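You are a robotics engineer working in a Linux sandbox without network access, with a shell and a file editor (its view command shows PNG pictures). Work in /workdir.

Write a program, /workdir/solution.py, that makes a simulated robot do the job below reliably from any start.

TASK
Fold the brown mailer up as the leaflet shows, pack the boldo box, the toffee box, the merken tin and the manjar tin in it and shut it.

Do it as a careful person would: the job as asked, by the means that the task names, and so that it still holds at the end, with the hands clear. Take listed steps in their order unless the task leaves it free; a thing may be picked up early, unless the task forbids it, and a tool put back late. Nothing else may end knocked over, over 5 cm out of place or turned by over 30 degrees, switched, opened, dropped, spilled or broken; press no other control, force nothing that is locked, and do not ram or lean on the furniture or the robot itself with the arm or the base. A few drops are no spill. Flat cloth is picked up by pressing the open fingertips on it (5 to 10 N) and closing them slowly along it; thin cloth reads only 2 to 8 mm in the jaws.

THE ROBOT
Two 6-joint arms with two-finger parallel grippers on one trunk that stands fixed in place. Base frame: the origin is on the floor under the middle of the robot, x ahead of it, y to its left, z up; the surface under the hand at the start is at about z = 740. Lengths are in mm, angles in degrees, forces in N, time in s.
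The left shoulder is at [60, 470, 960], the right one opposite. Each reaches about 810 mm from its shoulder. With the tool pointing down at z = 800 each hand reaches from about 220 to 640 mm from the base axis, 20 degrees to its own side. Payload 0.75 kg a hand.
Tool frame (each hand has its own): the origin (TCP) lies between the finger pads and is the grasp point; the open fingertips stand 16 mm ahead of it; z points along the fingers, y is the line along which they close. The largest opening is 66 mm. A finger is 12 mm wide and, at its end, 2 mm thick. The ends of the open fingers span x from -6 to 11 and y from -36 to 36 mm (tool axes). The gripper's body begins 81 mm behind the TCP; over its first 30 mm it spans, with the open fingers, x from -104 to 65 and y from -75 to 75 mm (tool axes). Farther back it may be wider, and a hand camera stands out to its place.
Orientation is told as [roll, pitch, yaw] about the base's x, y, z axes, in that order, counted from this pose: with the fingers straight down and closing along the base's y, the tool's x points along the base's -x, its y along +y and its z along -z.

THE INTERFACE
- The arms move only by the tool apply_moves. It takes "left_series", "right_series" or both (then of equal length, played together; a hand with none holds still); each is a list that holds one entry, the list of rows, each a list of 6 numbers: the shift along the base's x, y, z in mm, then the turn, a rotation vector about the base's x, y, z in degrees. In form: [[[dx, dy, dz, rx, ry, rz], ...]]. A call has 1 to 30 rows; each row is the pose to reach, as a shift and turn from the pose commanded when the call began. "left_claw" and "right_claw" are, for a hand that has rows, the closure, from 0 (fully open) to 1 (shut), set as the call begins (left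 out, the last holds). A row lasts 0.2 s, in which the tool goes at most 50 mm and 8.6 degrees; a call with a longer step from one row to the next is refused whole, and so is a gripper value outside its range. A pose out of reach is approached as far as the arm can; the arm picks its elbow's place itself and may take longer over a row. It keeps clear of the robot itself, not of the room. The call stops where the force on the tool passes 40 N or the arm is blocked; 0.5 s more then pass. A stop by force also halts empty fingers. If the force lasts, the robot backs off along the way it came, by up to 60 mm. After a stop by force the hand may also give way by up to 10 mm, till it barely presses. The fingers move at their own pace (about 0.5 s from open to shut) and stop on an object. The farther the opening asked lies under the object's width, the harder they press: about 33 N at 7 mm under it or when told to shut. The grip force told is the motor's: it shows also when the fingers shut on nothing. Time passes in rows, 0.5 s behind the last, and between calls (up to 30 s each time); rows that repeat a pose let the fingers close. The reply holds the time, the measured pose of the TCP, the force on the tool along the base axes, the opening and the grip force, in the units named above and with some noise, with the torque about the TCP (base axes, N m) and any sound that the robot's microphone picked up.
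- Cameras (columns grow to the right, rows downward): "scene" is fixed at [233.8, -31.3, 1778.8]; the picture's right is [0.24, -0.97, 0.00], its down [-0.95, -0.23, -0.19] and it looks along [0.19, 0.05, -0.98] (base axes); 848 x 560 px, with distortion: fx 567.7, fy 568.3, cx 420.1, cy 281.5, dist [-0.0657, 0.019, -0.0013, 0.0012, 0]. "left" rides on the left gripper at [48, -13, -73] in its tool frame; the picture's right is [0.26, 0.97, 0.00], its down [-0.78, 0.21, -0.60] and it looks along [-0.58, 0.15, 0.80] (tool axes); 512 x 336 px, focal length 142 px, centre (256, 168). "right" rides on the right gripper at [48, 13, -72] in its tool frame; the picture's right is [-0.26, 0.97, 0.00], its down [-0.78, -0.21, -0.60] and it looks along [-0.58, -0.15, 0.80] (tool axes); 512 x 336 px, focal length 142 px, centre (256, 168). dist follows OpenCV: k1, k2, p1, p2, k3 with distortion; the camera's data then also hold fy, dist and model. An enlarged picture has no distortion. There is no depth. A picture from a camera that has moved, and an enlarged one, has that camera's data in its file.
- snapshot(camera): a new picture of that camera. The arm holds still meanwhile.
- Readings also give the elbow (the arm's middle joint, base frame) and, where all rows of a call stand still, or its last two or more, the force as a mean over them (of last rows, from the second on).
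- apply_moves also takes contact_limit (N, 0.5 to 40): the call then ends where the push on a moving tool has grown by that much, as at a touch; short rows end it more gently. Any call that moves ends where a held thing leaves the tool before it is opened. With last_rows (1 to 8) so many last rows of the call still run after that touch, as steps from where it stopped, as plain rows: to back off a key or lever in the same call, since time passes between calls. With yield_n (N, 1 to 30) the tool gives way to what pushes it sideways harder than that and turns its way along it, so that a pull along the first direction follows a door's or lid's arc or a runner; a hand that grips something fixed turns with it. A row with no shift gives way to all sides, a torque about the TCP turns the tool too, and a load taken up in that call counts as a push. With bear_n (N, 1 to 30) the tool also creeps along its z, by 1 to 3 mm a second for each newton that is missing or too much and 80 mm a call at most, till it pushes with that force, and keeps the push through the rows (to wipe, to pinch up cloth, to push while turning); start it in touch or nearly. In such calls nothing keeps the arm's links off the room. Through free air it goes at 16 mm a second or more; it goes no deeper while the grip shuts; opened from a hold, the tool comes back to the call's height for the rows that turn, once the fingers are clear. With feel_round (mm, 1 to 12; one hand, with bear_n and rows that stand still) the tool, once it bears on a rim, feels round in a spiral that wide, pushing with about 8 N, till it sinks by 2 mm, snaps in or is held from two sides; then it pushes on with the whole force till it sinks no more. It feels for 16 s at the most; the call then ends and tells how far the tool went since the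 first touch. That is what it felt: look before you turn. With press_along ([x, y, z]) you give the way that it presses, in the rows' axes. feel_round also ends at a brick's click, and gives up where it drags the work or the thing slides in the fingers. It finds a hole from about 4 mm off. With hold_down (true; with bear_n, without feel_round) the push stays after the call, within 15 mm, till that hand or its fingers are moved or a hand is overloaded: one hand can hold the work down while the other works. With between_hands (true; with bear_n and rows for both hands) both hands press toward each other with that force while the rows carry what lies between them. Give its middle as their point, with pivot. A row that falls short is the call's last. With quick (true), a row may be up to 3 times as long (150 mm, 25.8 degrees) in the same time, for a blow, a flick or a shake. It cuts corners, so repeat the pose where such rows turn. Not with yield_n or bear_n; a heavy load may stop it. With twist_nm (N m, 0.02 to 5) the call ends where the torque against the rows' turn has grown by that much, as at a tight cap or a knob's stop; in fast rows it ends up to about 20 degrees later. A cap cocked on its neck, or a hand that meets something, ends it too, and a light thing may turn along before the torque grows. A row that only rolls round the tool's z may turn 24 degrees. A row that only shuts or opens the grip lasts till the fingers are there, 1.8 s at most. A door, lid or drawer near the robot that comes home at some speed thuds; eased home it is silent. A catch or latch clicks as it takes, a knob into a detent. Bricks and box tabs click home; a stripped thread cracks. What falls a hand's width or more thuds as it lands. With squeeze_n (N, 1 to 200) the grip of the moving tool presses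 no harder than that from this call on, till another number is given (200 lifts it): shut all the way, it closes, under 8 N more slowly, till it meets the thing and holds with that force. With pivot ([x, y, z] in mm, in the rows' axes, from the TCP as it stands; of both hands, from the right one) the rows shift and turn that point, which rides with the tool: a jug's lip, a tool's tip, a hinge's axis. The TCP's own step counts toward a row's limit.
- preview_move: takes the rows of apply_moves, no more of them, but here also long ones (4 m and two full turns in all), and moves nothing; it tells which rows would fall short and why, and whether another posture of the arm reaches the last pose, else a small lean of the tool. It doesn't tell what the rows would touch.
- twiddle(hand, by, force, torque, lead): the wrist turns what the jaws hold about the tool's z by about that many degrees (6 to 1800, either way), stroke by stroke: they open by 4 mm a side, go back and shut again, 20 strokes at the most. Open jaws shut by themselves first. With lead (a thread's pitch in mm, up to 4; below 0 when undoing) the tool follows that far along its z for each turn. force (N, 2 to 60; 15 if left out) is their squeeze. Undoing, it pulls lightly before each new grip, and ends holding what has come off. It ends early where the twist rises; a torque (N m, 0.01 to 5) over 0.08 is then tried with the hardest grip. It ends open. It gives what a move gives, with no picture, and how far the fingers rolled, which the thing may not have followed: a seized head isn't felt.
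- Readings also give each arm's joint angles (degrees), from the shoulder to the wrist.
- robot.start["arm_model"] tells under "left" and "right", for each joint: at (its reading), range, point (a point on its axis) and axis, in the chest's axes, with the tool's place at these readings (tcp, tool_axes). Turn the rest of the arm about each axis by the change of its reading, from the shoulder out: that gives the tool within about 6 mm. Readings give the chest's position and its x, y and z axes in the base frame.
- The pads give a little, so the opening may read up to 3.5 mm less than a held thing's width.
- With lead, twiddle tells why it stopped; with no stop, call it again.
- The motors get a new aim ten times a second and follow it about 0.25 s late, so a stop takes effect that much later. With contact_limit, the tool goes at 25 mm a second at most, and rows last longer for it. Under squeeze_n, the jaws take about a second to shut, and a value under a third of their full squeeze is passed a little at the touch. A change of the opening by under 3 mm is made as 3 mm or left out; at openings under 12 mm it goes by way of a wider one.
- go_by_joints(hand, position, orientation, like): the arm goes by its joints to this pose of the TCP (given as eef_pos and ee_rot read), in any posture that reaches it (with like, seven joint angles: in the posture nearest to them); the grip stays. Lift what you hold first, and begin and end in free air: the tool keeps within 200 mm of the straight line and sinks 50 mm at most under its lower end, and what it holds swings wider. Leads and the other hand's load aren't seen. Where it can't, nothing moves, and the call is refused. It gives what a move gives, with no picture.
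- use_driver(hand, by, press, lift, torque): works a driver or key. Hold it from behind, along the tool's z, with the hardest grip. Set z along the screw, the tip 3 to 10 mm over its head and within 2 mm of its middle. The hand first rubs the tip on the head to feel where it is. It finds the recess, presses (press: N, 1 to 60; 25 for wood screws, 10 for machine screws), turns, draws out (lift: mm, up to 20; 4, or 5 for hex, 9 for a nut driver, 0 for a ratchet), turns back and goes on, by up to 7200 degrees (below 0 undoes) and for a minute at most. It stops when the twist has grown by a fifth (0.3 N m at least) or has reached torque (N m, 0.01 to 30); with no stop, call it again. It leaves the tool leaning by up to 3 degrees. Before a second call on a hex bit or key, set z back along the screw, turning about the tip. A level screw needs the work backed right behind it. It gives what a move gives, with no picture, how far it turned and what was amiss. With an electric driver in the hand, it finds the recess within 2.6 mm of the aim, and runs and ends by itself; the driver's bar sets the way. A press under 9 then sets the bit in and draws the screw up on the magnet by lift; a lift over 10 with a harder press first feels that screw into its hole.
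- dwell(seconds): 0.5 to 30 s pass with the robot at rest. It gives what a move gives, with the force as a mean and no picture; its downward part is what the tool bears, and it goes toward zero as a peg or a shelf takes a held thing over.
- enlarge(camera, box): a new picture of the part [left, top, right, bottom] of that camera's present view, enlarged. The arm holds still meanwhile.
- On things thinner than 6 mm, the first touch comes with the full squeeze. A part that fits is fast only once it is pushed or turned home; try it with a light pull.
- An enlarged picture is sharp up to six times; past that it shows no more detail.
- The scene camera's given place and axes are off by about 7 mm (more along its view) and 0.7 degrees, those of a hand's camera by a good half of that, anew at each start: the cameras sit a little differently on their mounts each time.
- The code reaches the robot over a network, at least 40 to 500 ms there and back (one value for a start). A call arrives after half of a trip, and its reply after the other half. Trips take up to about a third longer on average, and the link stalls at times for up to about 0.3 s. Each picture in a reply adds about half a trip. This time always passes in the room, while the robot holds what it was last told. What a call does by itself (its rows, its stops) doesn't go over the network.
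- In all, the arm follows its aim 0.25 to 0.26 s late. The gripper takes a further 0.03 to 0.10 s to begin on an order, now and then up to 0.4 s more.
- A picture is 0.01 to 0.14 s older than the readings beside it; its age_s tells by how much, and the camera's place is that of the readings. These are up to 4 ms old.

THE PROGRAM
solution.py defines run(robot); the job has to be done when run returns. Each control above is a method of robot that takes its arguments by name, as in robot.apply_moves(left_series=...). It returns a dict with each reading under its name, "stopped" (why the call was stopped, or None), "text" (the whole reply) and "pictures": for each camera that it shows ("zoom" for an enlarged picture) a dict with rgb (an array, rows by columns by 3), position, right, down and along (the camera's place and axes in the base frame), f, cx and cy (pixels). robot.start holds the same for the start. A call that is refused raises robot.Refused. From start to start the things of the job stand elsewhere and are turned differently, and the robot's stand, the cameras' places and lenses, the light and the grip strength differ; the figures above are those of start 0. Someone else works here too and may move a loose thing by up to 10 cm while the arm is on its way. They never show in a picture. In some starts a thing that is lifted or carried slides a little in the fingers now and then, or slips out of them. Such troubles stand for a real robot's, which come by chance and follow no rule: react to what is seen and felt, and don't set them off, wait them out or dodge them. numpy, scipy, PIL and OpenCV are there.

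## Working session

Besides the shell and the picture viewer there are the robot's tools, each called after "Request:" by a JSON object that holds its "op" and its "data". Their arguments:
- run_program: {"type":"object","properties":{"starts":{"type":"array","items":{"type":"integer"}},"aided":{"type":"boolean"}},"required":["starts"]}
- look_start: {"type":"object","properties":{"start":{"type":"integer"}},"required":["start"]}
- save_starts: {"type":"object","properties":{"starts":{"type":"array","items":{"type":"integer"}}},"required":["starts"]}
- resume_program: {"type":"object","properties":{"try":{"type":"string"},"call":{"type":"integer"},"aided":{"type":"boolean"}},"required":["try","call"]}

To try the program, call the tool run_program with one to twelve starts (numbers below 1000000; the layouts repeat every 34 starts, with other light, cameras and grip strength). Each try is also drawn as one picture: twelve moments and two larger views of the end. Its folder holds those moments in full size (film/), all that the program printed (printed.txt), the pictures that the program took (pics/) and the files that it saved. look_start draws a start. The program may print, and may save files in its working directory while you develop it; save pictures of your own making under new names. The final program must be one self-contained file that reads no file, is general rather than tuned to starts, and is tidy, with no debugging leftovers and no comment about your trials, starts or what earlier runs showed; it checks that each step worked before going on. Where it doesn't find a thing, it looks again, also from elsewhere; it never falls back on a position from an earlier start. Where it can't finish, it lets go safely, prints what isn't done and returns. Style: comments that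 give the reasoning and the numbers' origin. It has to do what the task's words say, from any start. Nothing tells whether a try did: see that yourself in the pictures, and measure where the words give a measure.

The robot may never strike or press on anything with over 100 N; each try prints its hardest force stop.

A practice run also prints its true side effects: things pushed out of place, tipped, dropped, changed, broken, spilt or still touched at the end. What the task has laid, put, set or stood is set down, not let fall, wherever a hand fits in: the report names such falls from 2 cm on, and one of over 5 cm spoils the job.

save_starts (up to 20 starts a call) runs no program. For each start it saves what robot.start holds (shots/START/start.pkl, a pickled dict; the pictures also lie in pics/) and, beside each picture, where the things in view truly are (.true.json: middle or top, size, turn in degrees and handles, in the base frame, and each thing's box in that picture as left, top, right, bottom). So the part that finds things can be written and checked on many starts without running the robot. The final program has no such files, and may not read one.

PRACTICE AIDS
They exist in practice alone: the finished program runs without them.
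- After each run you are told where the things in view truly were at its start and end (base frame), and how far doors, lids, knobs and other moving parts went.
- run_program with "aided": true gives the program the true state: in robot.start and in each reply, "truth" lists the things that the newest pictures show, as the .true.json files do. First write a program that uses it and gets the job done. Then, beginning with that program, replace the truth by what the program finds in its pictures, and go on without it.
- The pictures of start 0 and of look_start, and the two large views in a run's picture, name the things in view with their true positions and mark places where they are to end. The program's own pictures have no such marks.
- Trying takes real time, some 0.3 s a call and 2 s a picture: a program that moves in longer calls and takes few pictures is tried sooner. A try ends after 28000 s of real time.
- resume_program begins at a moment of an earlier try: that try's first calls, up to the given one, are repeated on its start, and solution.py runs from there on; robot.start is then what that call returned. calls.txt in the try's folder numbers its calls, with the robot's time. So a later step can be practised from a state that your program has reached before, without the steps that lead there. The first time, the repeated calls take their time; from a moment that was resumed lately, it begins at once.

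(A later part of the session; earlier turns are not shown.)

```bash
cd /workdir; sed -n 1,380p src/p5_job.py
```

```text
# ---------------------------------------------------------------- the job

# Where the floor's middle has to lie (x, y, turn, tolerance) for the arms to reach the work without
# meeting the robot's base: for the back wall, the front wall, the ears and side walls, the goods, and the lid.
FOR_BACK, FOR_FRONT, FOR_SIDES = (308, 30, -2, 13), (385, 15, -9, 13), (390, 0, 0, 9)
FOR_GOODS, FOR_LID = (408, 0, 0, 9), (410, 1, 1, 13)
# Places of the left hand (the right one's are mirrored) that clear the scene camera's view, and from
# which its own camera overlooks the table.
ASIDE, ABOVE = [(250, 560, 1000), (400, 640, 900), (300, 330, 1150), (300, 200, 1150)], [(350, 160, 1020)]
# The goods wait within these bounds of x and of y to their side; the hands never come low there.
WAITING = (450, 570), (365, 485)
# The fingers need 18 mm beside a side wall, which leaves the goods little room. So each is lowered where
# there is room all round (u, v) and then slid on (u, v), the boldo box pushing the toffee box to the end.
# They end clear of the wings (|v| > 86) and of the tuck (u < -51). The last number is how far the hand
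# leans toward the robot to clear the lid.
PACKING = {'toffee box': ((0, 38), (0, 38), 10), 'boldo box': ((0, -20), (0, 8), 10),
           'manjar tin': ((10, -46), (27, -46), 25), 'merken tin': ((-27, -45), (-19, -45), 0)}
WALL = {1: 'back', -1: 'front'}
SET_TIME = 29       # a crease keeps 0.6 of its widest fold when held this long, and 0.5 if let go at once


def finger(point, R, width, toward):
    """The tip that puts the end of one finger, the one on the side toward, at the point."""
    return point - R[:, 1] * np.sign(R[:, 1] @ toward) * width / 2


def ray(out, angle):
    """The direction that rises by the angle from the level direction out."""
    return np.cos(np.radians(angle)) * out + np.sin(np.radians(angle)) * Z


def corner(R, direction):
    """How far the shut fingertips' corner (14 by 4 mm) stands out from their middle in that direction."""
    return 7 * abs(direction @ R[:, 0]) + 2 * abs(direction @ R[:, 1])


def side_tool(m, s, tilt, lead):
    """Jaws that close across the side wall, camera to the back; the hand leans out by tilt and to the front by lead."""
    return rot(m.along(1, 0), -s * tilt) @ rot(m.along(0, 1), -lead) @ tool(m.yaw, 0, 180)


def ramp(x, points, values):
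    return float(np.interp(x, points, values))


class Job:
    """In the methods, s is the side (1 left, -1 right) and e the end (1 back, -1 front)."""

    def __init__(self, robot):
        self.rig = Rig(robot)
        self.eyes = Eyes(self.rig)
        self.mailer = None
        self.goods = {}
        self.calibrations = 0
        self.holding = False            # whether the working hand has a good
        self.earlier_clicks = 0         # those heard before the last side wall was raised
        self.lid_home = False           # whether the lid was felt to go all the way down
        self.working = 'left'

    def go(self, hand, way, speed=100, jaws=None, **options):
        self.working = hand
        self.rig.move({hand: way}, speed, jaws, **options)

    # ------------------------------------------------------------ looking

    def look(self, folds=None, busy=None):
        """Measure the mailer, with the hands that aren't busy parked and pointing at it. folds are
        the changes that are expected."""
        hands = [hand for hand in HANDS if hand != busy]
        for hand in hands:
            arm = self.rig.arm[hand]
            wrist = arm.true(arm.parked)[0] - DOWN @ arm.wrist
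            x, y, z = self.mailer.at(15, 0, 50) - wrist
            R = tool(np.degrees(np.arctan2(y, x)), np.degrees(np.arctan2(np.hypot(x, y), -z)), -90 * SIDE[hand])
            self.rig.park(hand)
            self.rig.swing(hand, arm.posture(wrist + R @ arm.wrist, R, False))
        self.mailer = self.eyes.measure([*hands, 'scene'], self.mailer, folds or {})

    def locate_blank(self):
        """Find the blank with the scene camera, the arms being where they hide the least of the table,
        or else with a hand's camera from above. Returns the view that showed it."""
        table = np.array([(x, y, TABLE) for x in range(200, 601, 50) for y in range(-350, 351, 50)])
        for camera, rank in (('scene', 0), ('scene', 1), ('scene', 2), ('left', 0), ('right', 0)):
            for hand, arm in self.rig.arm.items():
                postures = [arm.posture(vec(x, SIDE[hand] * y, z), DOWN, False) for x, y, z in (ASIDE if camera == 'scene' else ABOVE)]
                postures.sort(key=lambda q: round(arm.hides(q, self.eyes.scene[0], table).mean(), 1))
                self.rig.swing(hand, postures[rank])
            view = self.eyes.view(camera)
            self.mailer = find_blank(view)
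            if self.mailer:
                self.eyes.card['scene'] = view.card
                if camera == 'scene':
                    self.eyes.scene = view.pose
                return view
        raise Failed('the flat mailer is not to be seen')

    def calibrate(self, thorough):
        """Calibrate the arms on the blank, in postures like those of the work."""
        # Heading, tilt and spin of the left hand, its wrist's way, the point (u, v) it aims at, and from how far.
        rough = [(-90, 0, -90, 0, 110, 110, 190), (-60, 25, -90, 0, 60, 60, 180), (-100, 35, 0, 0, 90, 100, 170),
                 (-20, 15, 0, 0, 150, 130, 150), (-90, 15, 90, 0, 100, 140, 140)]
        fine = [(-88, 45, -90, 0, 50, -20, 280), (-90, 15, 180, 0, 40, 130, 140), (-90, 0, 90, 0, 70, 100, 130),
                (-115, 48, 90, 0, 130, 90, 150), (-70, 50, 90, 0, 60, 70, 150), (-105, 60, 0, 0, 170, 30, 220),
                (-90, 22, 0, 0, 110, 20, 200), (-90, 5, -90, 0, 170, 190, 150),
                (-90, 10, 90, 1, 70, 170, 120), (-95, 50, 90, 1, 70, 90, 160), (-120, 35, 180, 1, 60, 110, 150)]
        m = self.mailer
        for hand, s in SIDE.items():
            poses = []
            for heading, tilt, spin, flipped, u, v, far in fine if thorough else rough:
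                R = tool(s * heading, tilt, s * spin)
                # Till the blank has been fetched, a pose may have to be drawn toward the shoulder.
                tips = [m.at(u, s * v) - far * R[:, 2] + k * vec(-24, 32 * s, 0) for k in range(1 if thorough else 4)]
                poses += [(tip, R, flipped) for tip in tips if self.rig.arm[hand].posture(tip, R, flipped) is not None][:1]
            self.eyes.calibrate(hand, m, poses)
        # Reach and the base's place go by the arms' readings, so the frame is shifted to agree with those.
        middle = {arm: arm.posture(vec(350, 100 * SIDE[hand], 780), DOWN, False) for hand, arm in self.rig.arm.items()}
        shift = np.mean([arm.true(q)[0] - arm.chain(q)[0] for arm, q in middle.items()], 0) * (1, 1, 0)
        for arm in self.rig.arm.values():
            arm.move_foot(-shift)
        for good in self.goods.values():
            good.centre -= shift
        self.mailer = Mailer(m.origin - shift, m.yaw)
        self.eyes.scene = (self.eyes.scene[0] - shift, self.eyes.scene[1])
        self.eyes.place_scene(self.mailer)
        self.calibrations += 1

    def until(self, what, done, step, folds, place=None, first=None, tries=4):
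        """Do a step, with the mailer at its place, till it is seen to be done. folds are the changes
        expected of it; None if it has nothing to do with the mailer. first sees to what each try needs."""
        slack = 1
        for _ in range(tries):
            if done():
                return
            if first:
                first()
            if place:
                self.bring(place, slack)
            try:
                step()
            except Failed as trouble:
                print(f'{what}: {trouble}; looking again')
                slack = 0.6         # at the ends of the tolerance the arms are near the ends of their reach
                self.let_go()
            if folds is not None:
                self.look(folds)
        if not done():
            raise Failed(f'{what} did not work in {tries} tries')

    def fold(self, name, least, step, folds, place):
        self.until(f'folding the {name}', lambda: self.mailer.folds[name] > least, step, folds, place)

    def let_go(self):
        """Set down what is carried, take the push off both hands, open them a little and draw them
        back, the working one first."""
        for hand in sorted(HANDS, key=lambda hand: hand != self.working):
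            arm = self.rig.arm[hand]
            while self.holding and arm.width > 15 and arm.aim[0][2] > max(TABLE + 8, arm.tip[2] - 6):
                self.go(hand, [(arm.aim[0] - 8 * Z, None)], 40)
            self.holding = False
            if np.abs(arm.aim_q - arm.parked)[:3].max() > 8 and arm.tip[2] < TABLE + 250 and abs(arm.tip[1]) < 520:
                self.go(hand, [(arm.tip, arm.R)], hold=2)
                self.go(hand, [(None, None)], jaws=arm.width + 16, hold=3)
                self.go(hand, [(arm.tip - 40 * arm.R[:, 2] + 50 * Z, None)], 80)
                self.rig.park(hand)

    # ------------------------------------------------------------ the goods

    def search(self, name):
        """Look for a good with the scene camera, then with the hands' cameras from above."""
        found = self.eyes.good('scene', name)
        first = 1 if 'box' in name else -1
        for s, x, y in [(s, x, y) for s in (first, -first) for x, y in ((450, 300), (560, 330), (330, 300), (450, 130), (420, 450))]:
            if found:
                break
            R = tool(0, ramp(x, (400, 560), (0, 25)))
            self.rig.approach(HAND[s], [(vec(x, s * y, TABLE) - 250 * R[:, 2], R)], OPEN)
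            found = self.eyes.good(HAND[s], name)
            self.rig.park(HAND[s])
        if not found:
            raise Failed(f'the {name} is not to be seen')
        self.goods[name] = found

    def grasp(self, good, hand, leads, yaw):
        """A pose in reach that takes the good by its width, and the hand's heading. Of those that lean
        least, the one is taken that needs the least turn to the heading yaw (the left hand's; the right
        one's is its mirror image)."""
        arm, yaw = self.rig.arm[hand], SIDE[hand] * yaw
        depth = 20 if good.name == 'boldo box' else 14      # its fingers have to push the lower toffee box
        tip = good.centre + (good.height / 2 - depth) * Z
        headings = yaw + np.arange(-180, 180, 20) if good.round else good.yaw + vec(0, 180)
        for roll, lead in [(roll, lead) for roll in (0, 10, -10, 18, -18) for lead in leads]:
            for heading in sorted(headings, key=lambda a: abs((a - yaw + 180) % 360 - 180)):
                R = side_tool(Mailer(tip, heading), 1, roll, lead)
                if all(arm.posture(tip + back, R, False) is not None for back in (12 * R[:, 2], 90 * Z)):
                    return tip, R, heading
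        raise Failed(f'the {good.name} lies out of reach')

    def pick(self, name, leads, yaw):
        """Take a good, after a last look from above it. Returns the hand and its heading."""
        for _ in range(6):
            good = self.goods[name]
            hand = HAND[1 if good.centre[1] > 0 else -1]
            arm = self.rig.arm[hand]
            tip, R, _ = self.grasp(good, hand, leads, yaw)
            self.rig.approach(hand, [(tip + 90 * Z, R), (tip + 70 * Z, R)], OPEN)
            seen = self.eyes.good(hand, name)
            if not seen:
                self.rig.park(hand)
                self.search(name)
                continue
            self.goods[name] = seen
            tip, Q, heading = self.grasp(seen, hand, leads, yaw)
            if np.linalg.norm(seen.centre - good.centre) > 25 or np.linalg.norm(rvec(Q @ R.T)) > 30:
                continue
            self.go(hand, [(tip + 32 * Z, Q)], 120, free=True)
            self.go(hand, [(tip, Q)], 80)
            if np.linalg.norm(arm.tip - tip) < 7:
                self.go(hand, [(tip, Q)], jaws=0, hold=5)
                self.holding = abs(arm.width - seen.width + 1.5) < 4
                if self.holding:
                    return hand, heading
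            self.go(hand, [(arm.tip, None)], jaws=OPEN, hold=3)
            self.go(hand, [(tip + 70 * Z, None)])
        raise Failed(f'the {name} could not be taken')

    def carry(self, hand, way, speed=150, **options):
        width = self.rig.arm[hand].width
        self.go(hand, way, speed, carrying=True, **options)
        if self.rig.arm[hand].width < width - 6:
            raise Failed('it has slipped out')

    def set_down(self, hand, tip, R):
        """Lower the good till it stands, open just enough to free it, and rise."""
        arm = self.rig.arm[hand]
        self.carry(hand, [(tip, R), (tip, R, -3 * Z)], 60)
        self.holding = False
        self.go(hand, [(arm.tip, None)], jaws=arm.width + 8, hold=4)
        self.go(hand, [(arm.tip + 75 * Z, R)], 120)

    def put_aside(self, name):
        """Set a good on the nearest waiting place that leaves room for the fingers (100 mm to the next
        good). It is carried just over the others' tops."""
        hand, _ = self.pick(name, (0, 12, -12, 24, -24, 34, -34), 180)
        s, good, (tip, R) = SIDE[hand], self.goods[name], self.rig.arm[hand].aim
        others = [other.centre[:2] for other in self.goods.values() if other is not good]
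        spots = [vec(x, s * y, tip[2]) for x in np.linspace(*WAITING[0], 5) for y in np.linspace(*WAITING[1], 5)]
        goal = max((p for p in spots if self.rig.arm[hand].posture(p + 75 * Z, R, False) is not None), default=spots[0],
                   key=lambda p: min(100, *np.linalg.norm(others - p[:2], axis=1)) - 0.01 * np.linalg.norm(p[:2] - (470, s * 380)))
        self.carry(hand, [(tip + 38 * Z, R), (goal + 38 * Z, R)])
        self.set_down(hand, goal, R)
        self.goods[name] = Good(name, (*goal[:2], good.centre[2]), good.yaw, good.order)
        self.rig.park(hand)

    def waits(self, name):
        x, y, _ = self.goods[name].centre
        return all(low - 5 < value < high + 5 for value, (low, high) in zip((x, abs(y)), WAITING))

    def make_room(self):
        for name in GOODS:
            if name not in self.goods:
                self.search(name)
        for name in GOODS:
            self.until(f'putting the {name} aside', lambda: self.waits(name), lambda: self.put_aside(name), None, tries=5)

    def pack(self, name):
        """The wrist can roll only one way round to the box, so the turn is made in two halves."""
        (u, v), final, lead = PACKING[name]
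        m = self.mailer
        hand, heading = self.pick(name, (lead,), 30 if self.goods[name].round else 90)
        arm, s = self.rig.arm[hand], SIDE[hand]
        tip, R = arm.aim
        half = rot(Z, (m.yaw - s * ((s * heading + 60) % 360 - 60)) / 2)
        z, Q = CARD + tip[2] - TABLE, half @ half @ R
        beside = m.at(-15, s * 185, z + 35)
        way = [(tip + 38 * Z, R), ((tip + 38 * Z + beside) / 2, half @ R), (beside, Q), (beside + 33 * Z, Q), (m.at(u, v, z + 68), Q)]
        self.carry(hand, way)
        # If it lands on something, the places round about are tried, and then others along the box.
        for du, dv in [(0, 0), (0, -7), (0, 7), (-6, 0), (6, 0)] + [(0, other - v) for other in (-46, -15, 15, 46)]:
            self.carry(hand, [(m.at(u + du, v + dv, z + 38), Q)], free=True)
            self.rig.settle(hand, 1.2)
            self.carry(hand, [(m.at(u + du, v + dv, z), Q), (None, None, -2 * Z)], 50, hold=1)
            felt = arm.tip[2] - TABLE - z
            if felt < 11:
                # It is slid 4 mm above where it was felt to stand; on the floor it would drag the box along.
                goal, lift = m.at(*(final if abs(dv) < 8 else (u, v + dv)), z), (felt + 4) * Z
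                self.carry(hand, [(m.at(u + du, v + dv, z) + lift, Q), (goal + lift, Q)], 40)
                self.set_down(hand, goal, Q)
                return self.go(hand, [(beside + 60 * Z, Q)], 150)
            self.carry(hand, [(m.at(u + du, v + dv, z + 38), Q)])
        self.carry(hand, way[::-1])
        raise Failed('there is no room for it')

    # ------------------------------------------------------------ holding and moving the mailer

    def pin(self, s, u, v, force, tilt=20):
        """Press the floor onto the table with the shut fingertips."""
        m, hand = self.mailer, HAND[s]
        R = tool(m.yaw - 90 * s, tilt, 180)
        self.rig.approach(hand, [(m.at(u, s * (v + 30), 110), R), (m.at(u, s * v, 15), R)], 0)
        self.go(hand, [(m.at(u, s * v, CARD + corner(R, Z)), R), (None, None, -force * Z)], 60)

    def unpin(self, s):
        tip, R = self.rig.arm[HAND[s]].aim
        self.go(HAND[s], [(tip, R), (tip - 120 * R[:, 2], R)], 120)

    def hold_wall(self, s):
        """Take a finished side wall and press the box onto the table by it."""
        m, hand = self.mailer, HAND[s]
        tip, R = m.at(-20, s * 100, 35), side_tool(m, s, 0, 0)
        self.rig.approach(hand, [(tip + 90 * Z, R), (tip + 40 * Z, R)], 30)
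        self.go(hand, [(tip, R)], 80, free=True)
        self.go(hand, [(tip, R)], jaws=0, hold=4)
        self.go(hand, [(tip, R, -14 * Z)])

    def release(self, hand, jaws, way):
        """Take the push off, open, and leave along shifts from where the hand is."""
        arm = self.rig.arm[hand]
        self.go(hand, [(None, None)])
        self.go(hand, [(arm.tip, None)], jaws=jaws, hold=3)
        self.go(hand, [(arm.tip + shift, None) for shift in way])

    def drag(self, goal):
        """Slide the flat card under both hands' fingertips. They press where the hands, 150 mm wide,
        stay clear of the robot's base, which ends at x = 170."""
        m, spots = self.mailer, {}
        for hand, s in SIDE.items():
            spots[hand] = next(((u, s * v) for u, v in ((0, 178), (30, 178), (85, 128)) if min(m.at(u, s * v)[0], goal.at(u, s * v)[0]) > 282), (165, s * 80))

        def way(hand, share, z, force=0):
            k = Mailer(m.origin + share * (goal.origin - m.origin), m.yaw + share * (goal.yaw - m.yaw))
            ahead = goal.at(*spots[hand]) - m.at(*spots[hand])
            pull = 0.35 * ahead / max(15, np.linalg.norm(ahead)) * (share > 0)     # the card's friction on the table
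            return k.at(*spots[hand], z), tool(-95 * SIDE[hand], 13, 180), force * (pull - Z)

        for hand, s in SIDE.items():
            tip, R, _ = way(hand, 0, 15)
            self.rig.approach(hand, [(tip + m.along(0, 40 * s, 120), R), (tip + 50 * Z, R), (tip, R)], 0)
        self.rig.move({h: [way(h, 0, CARD + 2), way(h, 0, CARD + 2, 14)] for h in HANDS}, 50)
        felt = {h: arm.tip[2] - TABLE for h, arm in self.rig.arm.items()}      # the first calibration leaves some mm
        self.rig.move({h: [way(h, share, felt[h], 14) for share in (0, 0.1, 0.3, 0.5, 0.75, 1)] for h in HANDS}, 50)
        for _ in range(3):
            miss = {h: (way(h, 1, 0)[0] - arm.tip) * (1, 1, 0) for h, arm in self.rig.arm.items()}
            if max(np.linalg.norm(d) for d in miss.values()) < 3:
                break
            self.rig.move({h: [(arm.aim[0] + 0.8 * miss[h], None, arm.push)] for h, arm in self.rig.arm.items()}, 30)
        self.rig.move({h: [(arm.tip, None), (arm.tip + goal.along(0, 30 * SIDE[h], 90), None)] for h, arm in self.rig.arm.items()}, 80)

    def shift(self, goal):
        """Slide the box by its front wall, taken above the goods and so near its notch that the hand clears the wings."""
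        m, hand = self.mailer, 'right'
        arm = self.rig.arm[hand]

        def pose(k, back=0):
            R = rot(k.along(0, 1), m.folds['front'] - 90) @ rot(k.along(1, 0), 8) @ tool(k.yaw, 0, -90)
            return k.on('front', -FRONT - 36, -30) - back * R[:, 2], R

        self.rig.approach(hand, [pose(m, 90), pose(m, 40)], 24)
        self.go(hand, [pose(m)], 80)
        if np.linalg.norm(arm.tip - arm.aim[0]) > 10:
            raise Failed('the jaws do not get over the front wall')
        self.go(hand, [pose(m)], jaws=0, hold=4, free=True)
        self.go(hand, [pose(goal)], 40, free=True)
        self.rig.settle(hand)
        self.release(hand, 24, [-90 * pose(goal)[1][:, 2]])

    def bring(self, place, slack=1):
        """Bring the mailer to within slack times a place's tolerance; a degree counts as 3 mm. If it
        resists, twice the tolerance will do. A lid that leans over the box leaves the hand no room."""
        def miss():
            return np.abs(vec(1, 1, 3) * (vec(*self.mailer.origin[:2], self.mailer.yaw) - place[:3])).max() / place[3]

        def slide():
            goal = Mailer((*place[:2], TABLE), place[2], self.mailer.folds)
            (self.shift if goal.folds['front'] > 55 else self.drag)(goal)
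            self.mailer = goal

        try:
            self.until('moving the mailer', lambda: miss() < slack or self.mailer.folds['lid'] > 18, slide, {})
```

```bash
cd /workdir; sed -n '381,$p' src/p5_job.py
```

```text
        except Failed:
            if miss() > 2:
                raise

    # ------------------------------------------------------------ front and back wall

    def lift_edge(self, s, crease, length, top):
        """Crease a flat flap: one finger's pad pushes on its edge toward the crease and follows its arc to
        the angle top. The pad leans to get under the edge, and then stands up, or the edge would slide up it."""
        m, hand, out = self.mailer, HAND[s], self.mailer.along(0, s)
        arm = self.rig.arm[hand]

        def pad(angle, force=0, off=0):
            R = tool(m.yaw - 90 * s, ramp(angle, (10, 45), (8, -2)), -90 * s)
            point = crease + (length + off) * ray(out, angle) - CARD / 2 * ray(out, angle + 90)
            return finger(point, R, OPEN, out), R, -force * ray(out, angle)

        edge, R, _ = pad(0)
        self.rig.approach(hand, [(edge + 90 * Z, R), (edge + 40 * Z, R)], OPEN)
        for gap in (4.5, 8, 6):
            beside = edge + gap * out
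            self.go(hand, [(beside + 10 * Z, R)], free=True)
            self.go(hand, [(beside, R), (beside, R, -5 * Z), (edge, R, -6 * Z - 5 * out)], 40, hold=2)
            # The pad sticks on the table; it slides on to the edge only while the push on the table fades.
            self.go(hand, [(edge, R, -down * Z - 8 * out) for down in (6, 5, 4, 3, 2, 1)], 40, hold=1)
            self.go(hand, [pad(angle, 8) for angle in (0, 1, 2, 3.5, 5, 10, 15)], 40, hold=2)
            if out @ (arm.aim[0] - arm.tip) < 8:        # else the finger has slid over the card
                break
            self.go(hand, [(arm.tip + 10 * Z, R)])
        else:
            raise Failed('the finger slides off the edge')
        # No more push than the pad's friction (0.8) needs: of two creases, it would buckle the nearer one.
        self.go(hand, [pad(angle, ramp(angle, (15, 30, 50), (8, 4.5, 3))) for angle in np.linspace(20, top, 10)], 40, hold=12)
        self.go(hand, [pad(0.75 * top, 2), pad(0.5 * top, 0, 3), pad(0.38 * top, 0, 13)], 50)
        self.go(hand, [(arm.aim[0] + 70 * Z, None)])

    def lift_ear(self, e):
        """Give the left ear of a flat wall a slope, so that the jaws can take it."""
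        self.pin(-1, 70 if e > 0 else -50, 60, 14)
        self.lift_edge(1, self.mailer.at(80 * e, EAR, CARD / 2), 51.2, 51)
        self.unpin(-1)

    def tilt_wall(self, e):
        """Take the sloping ear by its two edges and roll the wall up by it, as far as the table lets the
        hand lean. The other hand then pins the floor, which the lid's weight would tip up."""
        m, arm, out, ear = self.mailer, self.rig.arm['left'], self.mailer.along(e, 0), f'left {WALL[e]} ear'
        lean, spin, v, top = (-5, 90, 124, 58) if e > 0 else (25, -90, 120, 54)
        R, crease, start = rot(m.along(1, 0), -lean) @ tool(m.yaw, 0, spin), m.at(e * FRONT, v, CARD / 2), m.folds[WALL[e]]
        near, far = ((m.on(ear, e * u, v) - crease) @ out for u in (59.5, 111))

        def pose(roll, force=0, back=0):
            turn = rot(cross(out, Z), roll)
            return crease + turn @ ((near + far) / 2 * out + (CARD / 2 + 7 * abs(R[2, 0])) * Z - back * R[:, 2]), turn @ R, -force * Z

        self.rig.approach('left', [pose(0, 0, 90)], far - near + 14)
        self.go('left', [pose(0, 0, 10)], 80, free=True)
        self.go('left', [pose(0, 0, 1)], 40)
        self.go('left', [pose(0, 0, 1)], 40, far - near - 14, hold=5, squeeze_n=20)
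        if abs(arm.width - far + near) > 6:
            raise Failed('the jaws missed the ear')
        self.go('left', [pose(roll, 10) for roll in np.r_[0:10:2.5, np.linspace(10, top, 5)]], 60)
        self.pin(-1, *((15, 85) if e > 0 else (-25, 70)), 10)
        self.rig.wait(15)
        rest = 0.55 * (start + top) - start + 8
        self.go('left', [pose(roll, 10) for roll in np.linspace(top, rest, 5)], 60)
        self.go('left', [pose(rest, 4)], 60, arm.width + 7, hold=3)
        self.go('left', [pose(rest, 0, 12)], 60)
        self.go('left', [pose(rest, 0, 70), (pose(rest, 0, 70)[0] + 30 * Z, R)])

    def raise_wall(self, e):
        """With the wall tilted, one finger gets under the ear. The jaws take its faces and bend the
        wall to 140 degrees, so that it springs back to about upright."""
        self.tilt_wall(e)
        self.look({WALL[e]: 25}, 'right')
        m, arm = self.mailer, self.rig.arm['left']
        if m.folds[WALL[e]] < 15:
            raise Failed('the wall stayed flat')
        lean, v = (33, 131) if e > 0 else (37, 128)
        R = rot(m.along(1, 0), -lean) @ tool(m.yaw, 0, 90 * e)

        def pose(angle, force=0, back=0):
            turn = rot(m.along(0, -e), angle - 90)
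            return m.at(e * FRONT, v, CARD / 2) + turn @ (36 * Z - back * R[:, 2]), turn @ R, -force * Z

        self.rig.approach('left', [pose(70, 0, 110), pose(55, 0, 70)], OPEN, e > 0)
        self.go('left', [pose(51, 0, 35)], 60, free=True)
        self.go('left', [pose(49, 0, 10), pose(47)], 40)
        self.go('left', [pose(49)], 25, 30, hold=4)
        self.go('left', [pose(51)], 25, 0, hold=6)
        self.go('left', [pose(57, 6)], 40)
        self.unpin(-1)
        self.rig.park('right')
        self.go('left', [pose(angle, 6) for angle in np.linspace(57, 141, 13)], 60)
        self.rig.wait(SET_TIME)
        self.go('left', [pose(angle, 6) for angle in np.linspace(141, 84, 8)] + [pose(84)], 60)
        self.go('left', [pose(82)], 60, 36, hold=3)
        self.go('left', [pose(82, 0, 50), (pose(82, 0, 110)[0] + m.along(0, 30), None)])

    # ------------------------------------------------------------ ears and wings

    def sweep(self, hand, pose, start, top):
        """Push a flap in to the angle top with the shut fingertips; pose(angle, off, back, returning)
        is theirs, off from the card and drawn back by so many mm."""
        self.rig.approach(hand, [pose(start, 12, 100), pose(start, 12, 45)], 0)
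        self.go(hand, [pose(start, 11)], 60, free=True)
        self.go(hand, [pose(angle) for angle in np.linspace(start, top, 13)], 50)
        self.rig.wait(SET_TIME)
        self.go(hand, [pose(angle, 0, 0, True) for angle in np.linspace(top, 85, 6)] + [pose(75, 4, back, True) for back in (0, 100)], 120)

    def push_ear(self, s, e):
        """The push comes low on the ear, where it does not lay the wall over; the wall rights itself under it."""
        m, wall, ear = self.mailer, WALL[e], f'{HAND[s]} {WALL[e]} ear'
        start = m.folds[ear]

        def pose(angle, off=0, back=0, returning=False):
            k = m.but({ear: angle, wall: ramp(angle, (start, start + 25), (m.folds[wall], 88))})
            outside = -k.frame(ear)[0][:, 2]
            skew = ramp(angle, (0, 140), (15, -20)) if e > 0 else 0      # in front, the camera is near the robot's base
            R = tool(m.yaw - s * (90 + skew), 48, 90 * s)
            height = 13 if returning else ramp(angle, (80, 135), (24, 16))
            return k.on(ear, e * (FRONT + height), s * (EAR + 37), -CARD / 2) + outside * (corner(R, outside) + off) - back * R[:, 2], R

        self.sweep(HAND[s], pose, start, 145)

    def push_ears(self, s):
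        self.pin(-s, -12, 10, 14, 25)
        for e in WALL:
            if self.mailer.folds[f'{HAND[s]} {WALL[e]} ear'] < 68:
                self.push_ear(s, e)
        self.unpin(-s)

    def push_wing(self, s):
        """A wing that stays under 86 degrees catches on the side wall when the lid comes down."""
        m, wing = self.mailer, f'{HAND[s]} wing'

        def pose(angle, off=0, back=0, returning=False):
            k = m.but({wing: angle})
            outside = -k.frame(wing)[0][:, 2]
            R = tool(m.yaw - s * (90 + ramp(angle, (0, 140), (22, -15))), 62)
            return k.on(wing, 178, s * (WING + 37), -CARD / 2) + outside * (corner(R, outside) + off) - back * R[:, 2], R

        self.hold_tuck(-s)
        self.sweep(HAND[s], pose, m.folds[wing], 154)
        back, out = -self.rig.arm[HAND[-s]].R[:, 2], m.along(0, -s)
        self.release(HAND[-s], 36, [15 * back + 50 * out, 20 * back + 130 * out])

    # ------------------------------------------------------------ side walls

    def lift_inner(self, s):
        """Give the flat inner wall a slope, so that the fingers get under it."""
        self.pin(-s, -22, 38, 14, 22)
        self.lift_edge(s, self.mailer.at(-20, s * TOP, CARD / 2), INNER_END - TOP, 65)
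        self.unpin(-s)

    def crease_top(self, s):
        """Bend the inner wall over to 150 degrees while the outer wall lies flat. Once the wall is up,
        no finger could start these creases."""
        m, hand, out = self.mailer, HAND[s], self.mailer.along(0, s)
        crease, length = m.at(-15, s * TOP, CARD / 2), INNER_END - TOP

        def pose(angle, back=0):
            under = max(angle, 69)
            tip = crease + length * ray(out, angle) - ramp(angle, (70, 150), (21, 10)) * ray(out, under) - 3 * ray(out, under + 90)
            return tip + back * out, side_tool(m, s, ramp(angle, (70, 150), (44, 25)), 0)

        self.pin(-s, -22, 38, 14, 22)
        tip, R = pose(24, 45)
        self.rig.approach(hand, [(tip + 95 * Z, R), (tip + 25 * Z, R)], 0, True)
        self.go(hand, [pose(24, 20)], 80, free=True)
        self.go(hand, [pose(angle) for angle in np.linspace(24, 150, 19)], 50)
        self.rig.wait(10)
        self.go(hand, [pose(angle) for angle in np.linspace(150, 75, 7)] + [pose(75, 25), (pose(75, 45)[0] + 50 * Z, None)], 80)
        self.unpin(-s)

    def crease_outer(self, s):
        """Take the standing inner wall by its faces and lift the outer wall by it, to leave that sloping.
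        At a lean of 27 degrees the hand comes near the other one."""
        m, hand, out = self.mailer, HAND[s], self.mailer.along(0, s)
        outer, top, inner = (f'{hand} {name}' for name in ('outer', 'top', 'inner'))
        start, bent = m.folds[outer], m.folds[top] + m.folds[inner]

        def pose(angle, force=0, back=0):
            tilt = max(-27, 90 - angle - bent)
            k, R = m.but({outer: angle, top: 90 - tilt - angle, inner: 0}), side_tool(m, s, tilt, 0)
            return k.on(inner, -15, s * (TOP + 32)) - back * R[:, 2], R, force * ray(out, angle + 90)

        self.pin(-s, -22, 38, 14, 22)
        self.rig.approach(hand, [pose(start, 0, 100), pose(start, 0, 45)], 40)
        self.go(hand, [pose(start)], 80, free=True)
        self.go(hand, [pose(start)], jaws=0, hold=4)
        self.go(hand, [pose(angle, 5) for angle in np.linspace(start, 52, 9)], 40)
        self.rig.wait(20)
        self.go(hand, [pose(angle) for angle in np.linspace(52, 31, 4)], 40)
        self.release(hand, 30, [-50 * pose(31)[1][:, 2], 90 * Z])
        self.unpin(-s)

    def stands(self, s):
        """A side wall stays upright only on its tabs."""
        return self.mailer.folds[f'{HAND[s]} outer'] > 82

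    def clicked(self):
        """Whether both tabs of the side wall in hand have been heard."""
        return self.rig.clicks - self.earlier_clicks > 1

    def right_walls(self, s):
        """Press on both ears of one side: that holds the box and draws the front and back walls upright."""
        m, hand = self.mailer, HAND[s]
        R = tool(m.yaw - 90 * s, 46)

        def pose(share, up=0, force=0):
            k = m.but({wall: m.folds[wall] + share * (95 - m.folds[wall]) for wall in WALL.values()})
            a, b = (k.on(f'{hand} {wall} ear', e * 107, s * (EAR + 34)) for e, wall in WALL.items())
            tip = (a + b) / 2 + up * Z + 6 * R[:, 2] + 9.3 * R[:, 0] * np.sign(R[2, 0])
            return (tip, R, -force * Z), np.linalg.norm(a - b) - 2

        self.rig.approach(hand, [pose(0, 70)[0], pose(0, 12)[0]], pose(0)[1])
        self.go(hand, [pose(0)[0], pose(0, 0, 14)[0]], 40)
        for share in (1 / 3, 2 / 3, 1):
            way, jaws = pose(share, 0, 14)
            self.go(hand, [way], 40, jaws, hold=3)

    def insist(self, hand, way, along, within, **options):
        """Follow a way, then push harder along one direction, 16 N at most, till the tip is at its end."""
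        arm = self.rig.arm[hand]
        self.go(hand, way, 40, **options)
        for _ in range(3):
            miss = along * (along @ (arm.aim[0] - arm.tip))
            if np.linalg.norm(miss) > within:
                push = arm.push + miss       # the arm gives by about 1 mm per N
                self.go(hand, [(None, None, push * min(1, 16 / np.linalg.norm(push)))], 40)

    def latch(self, s):
        """One finger stands the outer wall up, the other rolls the inner wall down over the ears; the
        jaws shut on both and push till the two tabs have clicked."""
        m, hand, out, outer = self.mailer, HAND[s], self.mailer.along(0, s), f'{HAND[s]} outer'
        arm, start = self.rig.arm[hand], m.folds[outer]

        def pad(point, tilt, width, push=0 * Z):
            R = side_tool(m, s, tilt, -16)
            return finger(point, R, width, out), R, push

        def arc(angle, depth=16, off=0):
            point = m.but({outer: angle}).on(outer, -35, s * (TOP - depth), -CARD / 2 - off)
            return pad(point, ramp(angle, (45, 88), (52, 35)), 44, -ramp(angle, (start, 85), (0, 3)) * out)

        def down(depth):
            return m.at(-35, s * (OUTER + CARD / 2 + ramp(depth, (20, 40), (1, 0))), CARD / 2 + TOP - OUTER - depth)

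        # Upright, the wrist comes near its stop.
        lean = next((tilt for tilt in (-1, 1, 3, 5) if arm.posture(*pad(down(46), tilt, 24)[:2], True) is not None), 7)
        (self.hold_wall if self.stands(-s) else self.right_walls)(-s)
        if self.stands(s):
            self.rig.approach(hand, [pad(down(-70), 12, 34), pad(down(-15), 8, 34)], 34, True)
        else:
            self.earlier_clicks = self.rig.clicks
            tip, R, _ = arc(start, 0, 8)
            self.rig.approach(hand, [(tip + 50 * out + 70 * Z, R), (tip + 42 * out + 8 * Z, R), (tip + 20 * out + 5 * Z, R)], 44, True)
            self.go(hand, [arc(start, 0, 6), arc(start, 17, 4)], 40)
            self.insist(hand, [arc(angle) for angle in np.linspace(start, 89, 8)], out, 1.5)
            self.insist(hand, [pad(down(20), lean + 9, 44, out * (out @ arm.push))], out, 0.8)
            self.go(hand, [pad(down(34), lean + 4, 40)], 40, 40, hold=2)
        self.insist(hand, [pad(down(46), lean, 34)], Z, 2, jaws=34, hold=2)
        self.go(hand, [pad(down(46), lean, 24)], 40, 24, hold=3)
        self.go(hand, [pad(down(46), lean, 9)], 40, 0, hold=16)
        for force in (12, 18, 24, 28, 32):
            if not self.clicked():
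                self.go(hand, [(None, None, -force * Z)], 40, hold=10)
        self.go(hand, [(None, None)], 40, hold=2)
        self.go(hand, [(arm.tip, arm.R)], 40, arm.width + 16, hold=3)
        self.go(hand, [(arm.tip + 60 * Z, side_tool(m, s, lean + 3, -16)), (arm.tip + m.along(-20, 20 * s, 100), side_tool(m, s, 15, -16))], 60)
        if self.stands(-s):
            self.release(HAND[-s], 30, [100 * Z])
        else:
            other = self.rig.arm[HAND[-s]]
            self.go(HAND[-s], [(other.tip, other.R), (other.tip - 25 * out + 12 * Z, None), (other.tip - 90 * out + 60 * Z, None)], 60)

    # ------------------------------------------------------------ the lid

    def on_tuck(self, s, folds, back=0):
        """The pose in which the hand of side s has the tuck by its faces, near the crease."""
        k = self.mailer.but(folds)
        R = rot(k.along(0, -1), k.folds['back'] + k.folds['lid'] + k.folds['tuck'] - 90) @ tool(k.yaw - 90 * s, 17)
        return k.on('tuck', TUCK + 14, s * 35) - back * R[:, 2], R

    def hold_tuck(self, s):
        hand, out, (tip, R) = HAND[s], self.mailer.along(0, s), self.on_tuck(s, {})
        self.rig.approach(hand, [(tip - 20 * R[:, 2] + 130 * out, R), (tip - 12 * R[:, 2] + 75 * out, R)], 36)
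        self.go(hand, [(tip, R)], 80, free=True)
        self.rig.settle(hand)
        self.go(hand, [(tip, R)], jaws=0, hold=4)
        self.go(hand, [(tip, R, -8 * Z)])

    def bend_tuck(self):
        """Crease the tuck, then bring the lid forward by it, so that it is left leaning over the box."""
        def pose(lid, tuck, force):
            return *self.on_tuck(1, {'lid': lid, 'tuck': tuck}), -force * Z

        m = self.mailer
        self.hold_tuck(1)
        self.go('left', [pose(m.folds['lid'], tuck, 8) for tuck in np.linspace(m.folds['tuck'], 105, 13)], 60)
        self.rig.wait(10)
        self.go('left', [pose(lid, 105 - lid * 54 / 42, 10) for lid in np.linspace(m.folds['lid'], 42, 10)], 50)
        self.rig.wait(10)
        self.go('left', [pose(lid, 51, 5) for lid in np.linspace(42, 25, 4)], 50)
        back = -55 * self.rig.arm['left'].R[:, 2]
        self.release('left', 36, [back, back + m.along(0, 130)])

    def lid_axes(self, pitch):
        return rot(self.mailer.along(0, -1), pitch) @ tool(self.mailer.yaw + 90, 22)

    def on_lid(self, lid, force, reach, pitch, up=0):
        """The way point at which the rear finger of the open right hand presses on the lid, reach mm from its hinge."""
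        R, point = self.lid_axes(pitch), self.mailer.but({'lid': lid}).on('lid', LID + reach, 8, -CARD / 2)
        return finger(point + (2.5 + up) * Z, R, OPEN, self.mailer.along(1, 0)), R, -force * Z

    def tuck_in(self):
        """The right hand straddles the lid's front crease: one finger bends the tuck in while the other
        brings the lid down. The left hand stops the box from behind."""
        m, backward = self.mailer, self.mailer.along(1, 0)
        lid0, tuck0 = m.folds['lid'], m.folds['tuck']

        def straddle(lid, tuck, pitch=None, off=0, reach=30):
            k = m.but({'lid': lid, 'tuck': tuck})
            outside, upside = (-k.frame(name)[0][:, 2] for name in ('tuck', 'lid'))
            point = k.on('tuck', TUCK + reach, 8, -CARD / 2) + off * outside
            if pitch is None:       # so that the rear finger lies on the lid
                pitch = lid - 90 + np.degrees(np.arcsin((k.on('lid', TUCK, 8, -CARD / 2 - 2.5) - point) @ upside / 52))
            R = self.lid_axes(pitch)
            # The creases resist with 5 N mm per degree till they yield, the tuck's at 230 N mm.
            on_tuck = min(5 * (tuck - tuck0), 230) / 30
            on_lid = max(0, min(5.5 * (lid - lid0), 2.7 * lid) - on_tuck * (30 + (TUCK - LID) * np.cos(np.radians(tuck)))) / 58
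            return finger(point + 7 * abs(outside @ R[:, 0]) * outside, R, 52, -backward), R, -on_tuck * outside - on_lid * upside

        def follow(way, stopped=True, jaws=None):
            """A millimetre at the fingers is a degree at the lid, so each miss is made up for, 14 mm at most."""
            for _ in range(3):
                ways = {'right': [(tip + bias, R, push) for tip, R, push in way]}
                if stopped:
                    ways['left'] = [(stop, Q, -max(0, push @ backward - 1.5) * backward) for _, _, push in way]
                self.rig.move(ways, 30, jaws)
                way, miss = way[-1:], way[-1][0] - self.rig.arm['right'].tip
                if np.linalg.norm(miss) < 2.5:
                    break
                bias[:] = (bias + 0.7 * miss) / max(1, np.linalg.norm(bias + 0.7 * miss) / 14)

        for lean in (20, 15, 10):       # the left hand leans back from the lid as far as its reach allows
            stop, Q = m.at(FRONT + 15.4 - 0.15 * lean, 12, 48), rot(m.along(0, 1), lean) @ tool(m.yaw - 90, 44, -90)
            if self.rig.arm['left'].posture(stop + 15 * backward, Q, False) is not None:
                break
        away, low, bias = stop + m.along(20, 120, 100), max(46, lid0 - 4), np.zeros(3)
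        tip, R, _ = straddle(lid0, tuck0, 0, 10)
        self.rig.approach('right', [(tip + m.along(-20, -70, 25), R), (tip, R)], 52)
        self.rig.settle('right')
        follow([straddle(lid0 + share * (low - lid0), tuck0 + 15 * share, 0) for share in np.linspace(0, 1, 5)], False)
        self.rig.approach('left', [(away, Q), (stop + 12 * backward, Q)], 0)
        self.rig.settle('left')
        self.go('left', [(stop, Q)], 30)
        follow([straddle(low, tuck0 + 22, -4), straddle(low, 90, -8)])
        # The tuck passes the front wall's top at a lid angle of 63 degrees; 3 mm too deep do no harm.
        for steps in (((low + 1, 100), (low + 4, 114)), ((57, 114),), ((62, 114),), ((69, 107),)):
            follow([straddle(lid, tuck, off=-3) for lid, tuck in steps])
        follow([straddle(75, 103, reach=22)])
        self.rig.move({'right': [self.on_lid(76, 4, 58, 5)], 'left': [(stop, Q)]}, 30, OPEN)
        self.go('left', [(stop + 8 * backward, None), (away, None)])
        self.rig.park('left')

    def shut(self):
        """Tuck the lid in, unless it is in already, and hold it down till its creases have set."""
        if self.mailer.folds['lid'] < 64:
            self.tuck_in()
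        else:
            self.rig.approach('right', [self.on_lid(76, 0, 58, 5, up) for up in (80, 30)], OPEN)
        self.go('right', [self.on_lid(82, 5, 62, 0), self.on_lid(90, 8, 66, -8), self.on_lid(90, 15, 66, -8)], 30)
        self.rig.wait(SET_TIME)
        tip, R, _ = self.on_lid(90, 0, 66, -8)
        self.lid_home = self.rig.arm['right'].tip[2] < tip[2] + 6       # a millimetre here is about a degree
        self.go('right', [(tip, R), (tip + 80 * Z, R), (tip + self.mailer.along(0, -120, 110), R)], 60)

    # ------------------------------------------------------------ all of it

    def survey(self):
        view = self.locate_blank()
        for name in GOODS:
            found, miss = find_good(view, name, view.card)
            if miss < 3.5:
                self.goods[name] = found
        self.calibrate(False)

    def prepare(self):
        self.until('the first calibration', lambda: self.calibrations > 0, self.survey, None, tries=3)
        self.make_room()
        self.look()
        self.until('the fine calibration', lambda: self.calibrations > 1, lambda: self.calibrate(True), {}, FOR_BACK, tries=3)

    def end_wall(self, e):
        place, wall, ear = FOR_BACK if e > 0 else FOR_FRONT, WALL[e], f'left {WALL[e]} ear'

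        def slope():
            self.until(f'lifting the {ear}', lambda: self.mailer.folds[ear] > 12 or self.mailer.folds[wall] > 15,
                       lambda: self.lift_ear(e), {ear: 22}, place)

        self.until(f'raising the {wall} wall', lambda: self.mailer.folds[wall] > 62, lambda: self.raise_wall(e), {wall: 77, ear: 20}, place, slope)

    def ears(self, s):
        names = [f'{HAND[s]} {wall} ear' for wall in WALL.values()]
        self.until(f'folding the {HAND[s]} ears', lambda: min(self.mailer.folds[name] for name in names) > 68,
                   lambda: self.push_ears(s), dict.fromkeys(names, 83) | dict.fromkeys(WALL.values(), 74), FOR_SIDES)

    def side_wall(self, s):
        outer, top, inner = (f'{HAND[s]} {name}' for name in ('outer', 'top', 'inner'))

        def bend(least, step, expected, first=None):
            self.until(f'folding the {inner} wall', lambda: self.mailer.folds[top] + self.mailer.folds[inner] > least,
                       lambda: step(s), {top: expected, inner: 3}, FOR_SIDES, first)

        bend(70, self.crease_top, 80, lambda: bend(13, self.lift_inner, 22))       # at 13 degrees the edge is 14 mm up
        self.fold(outer, 20, lambda: self.crease_outer(s), {outer: 30, top: 75}, FOR_SIDES)
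        upright = {outer: 90, top: 81, inner: 98} | {f'{HAND[s]} {wall} ear': 89 for wall in WALL.values()} | dict.fromkeys(WALL.values(), 88)
        self.until(f'latching the {HAND[s]} wall', lambda: self.stands(s) and self.clicked(), lambda: self.latch(s), upright, FOR_SIDES)

    def steps(self):
        yield 'making room', self.prepare
        for e, wall in WALL.items():
            yield f'the {wall} wall', lambda: self.end_wall(e)
        for s, hand in HAND.items():
            yield f'the {hand} ears', lambda: self.ears(s)
        for s, hand in HAND.items():
            yield f'the {hand} wall', lambda: self.side_wall(s)
        for name in PACKING:
            yield f'packing the {name}', lambda: self.until(f'packing the {name}', lambda: name in self.eyes.packed, lambda: self.pack(name), {}, FOR_GOODS)
        for s, hand in HAND.items():
            yield f'the {hand} wing', lambda: self.fold(f'{hand} wing', 84, lambda: self.push_wing(s), {f'{hand} wing': 91}, FOR_LID)
        yield 'the tuck', lambda: self.fold('tuck', 40, self.bend_tuck, {'tuck': 55, 'lid': 23}, FOR_LID)
        yield 'shutting the lid', lambda: self.until('shutting the lid', lambda: self.lid_home and self.mailer.folds['lid'] > 86,
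                                                     self.shut, {'lid': 91, 'tuck': 88}, tries=3)


def run(robot):
    job = Job(robot)
    for what, step in job.steps():
        try:
            step()
        except (Failed, robot.Refused) as trouble:
            print(f'Not done: {what}, and all after it ({trouble}).')
            try:
                job.let_go()
            except (Failed, robot.Refused):
                print('The hands could not be drawn back.')
            return
    print('The mailer is folded, packed and shut.')
```

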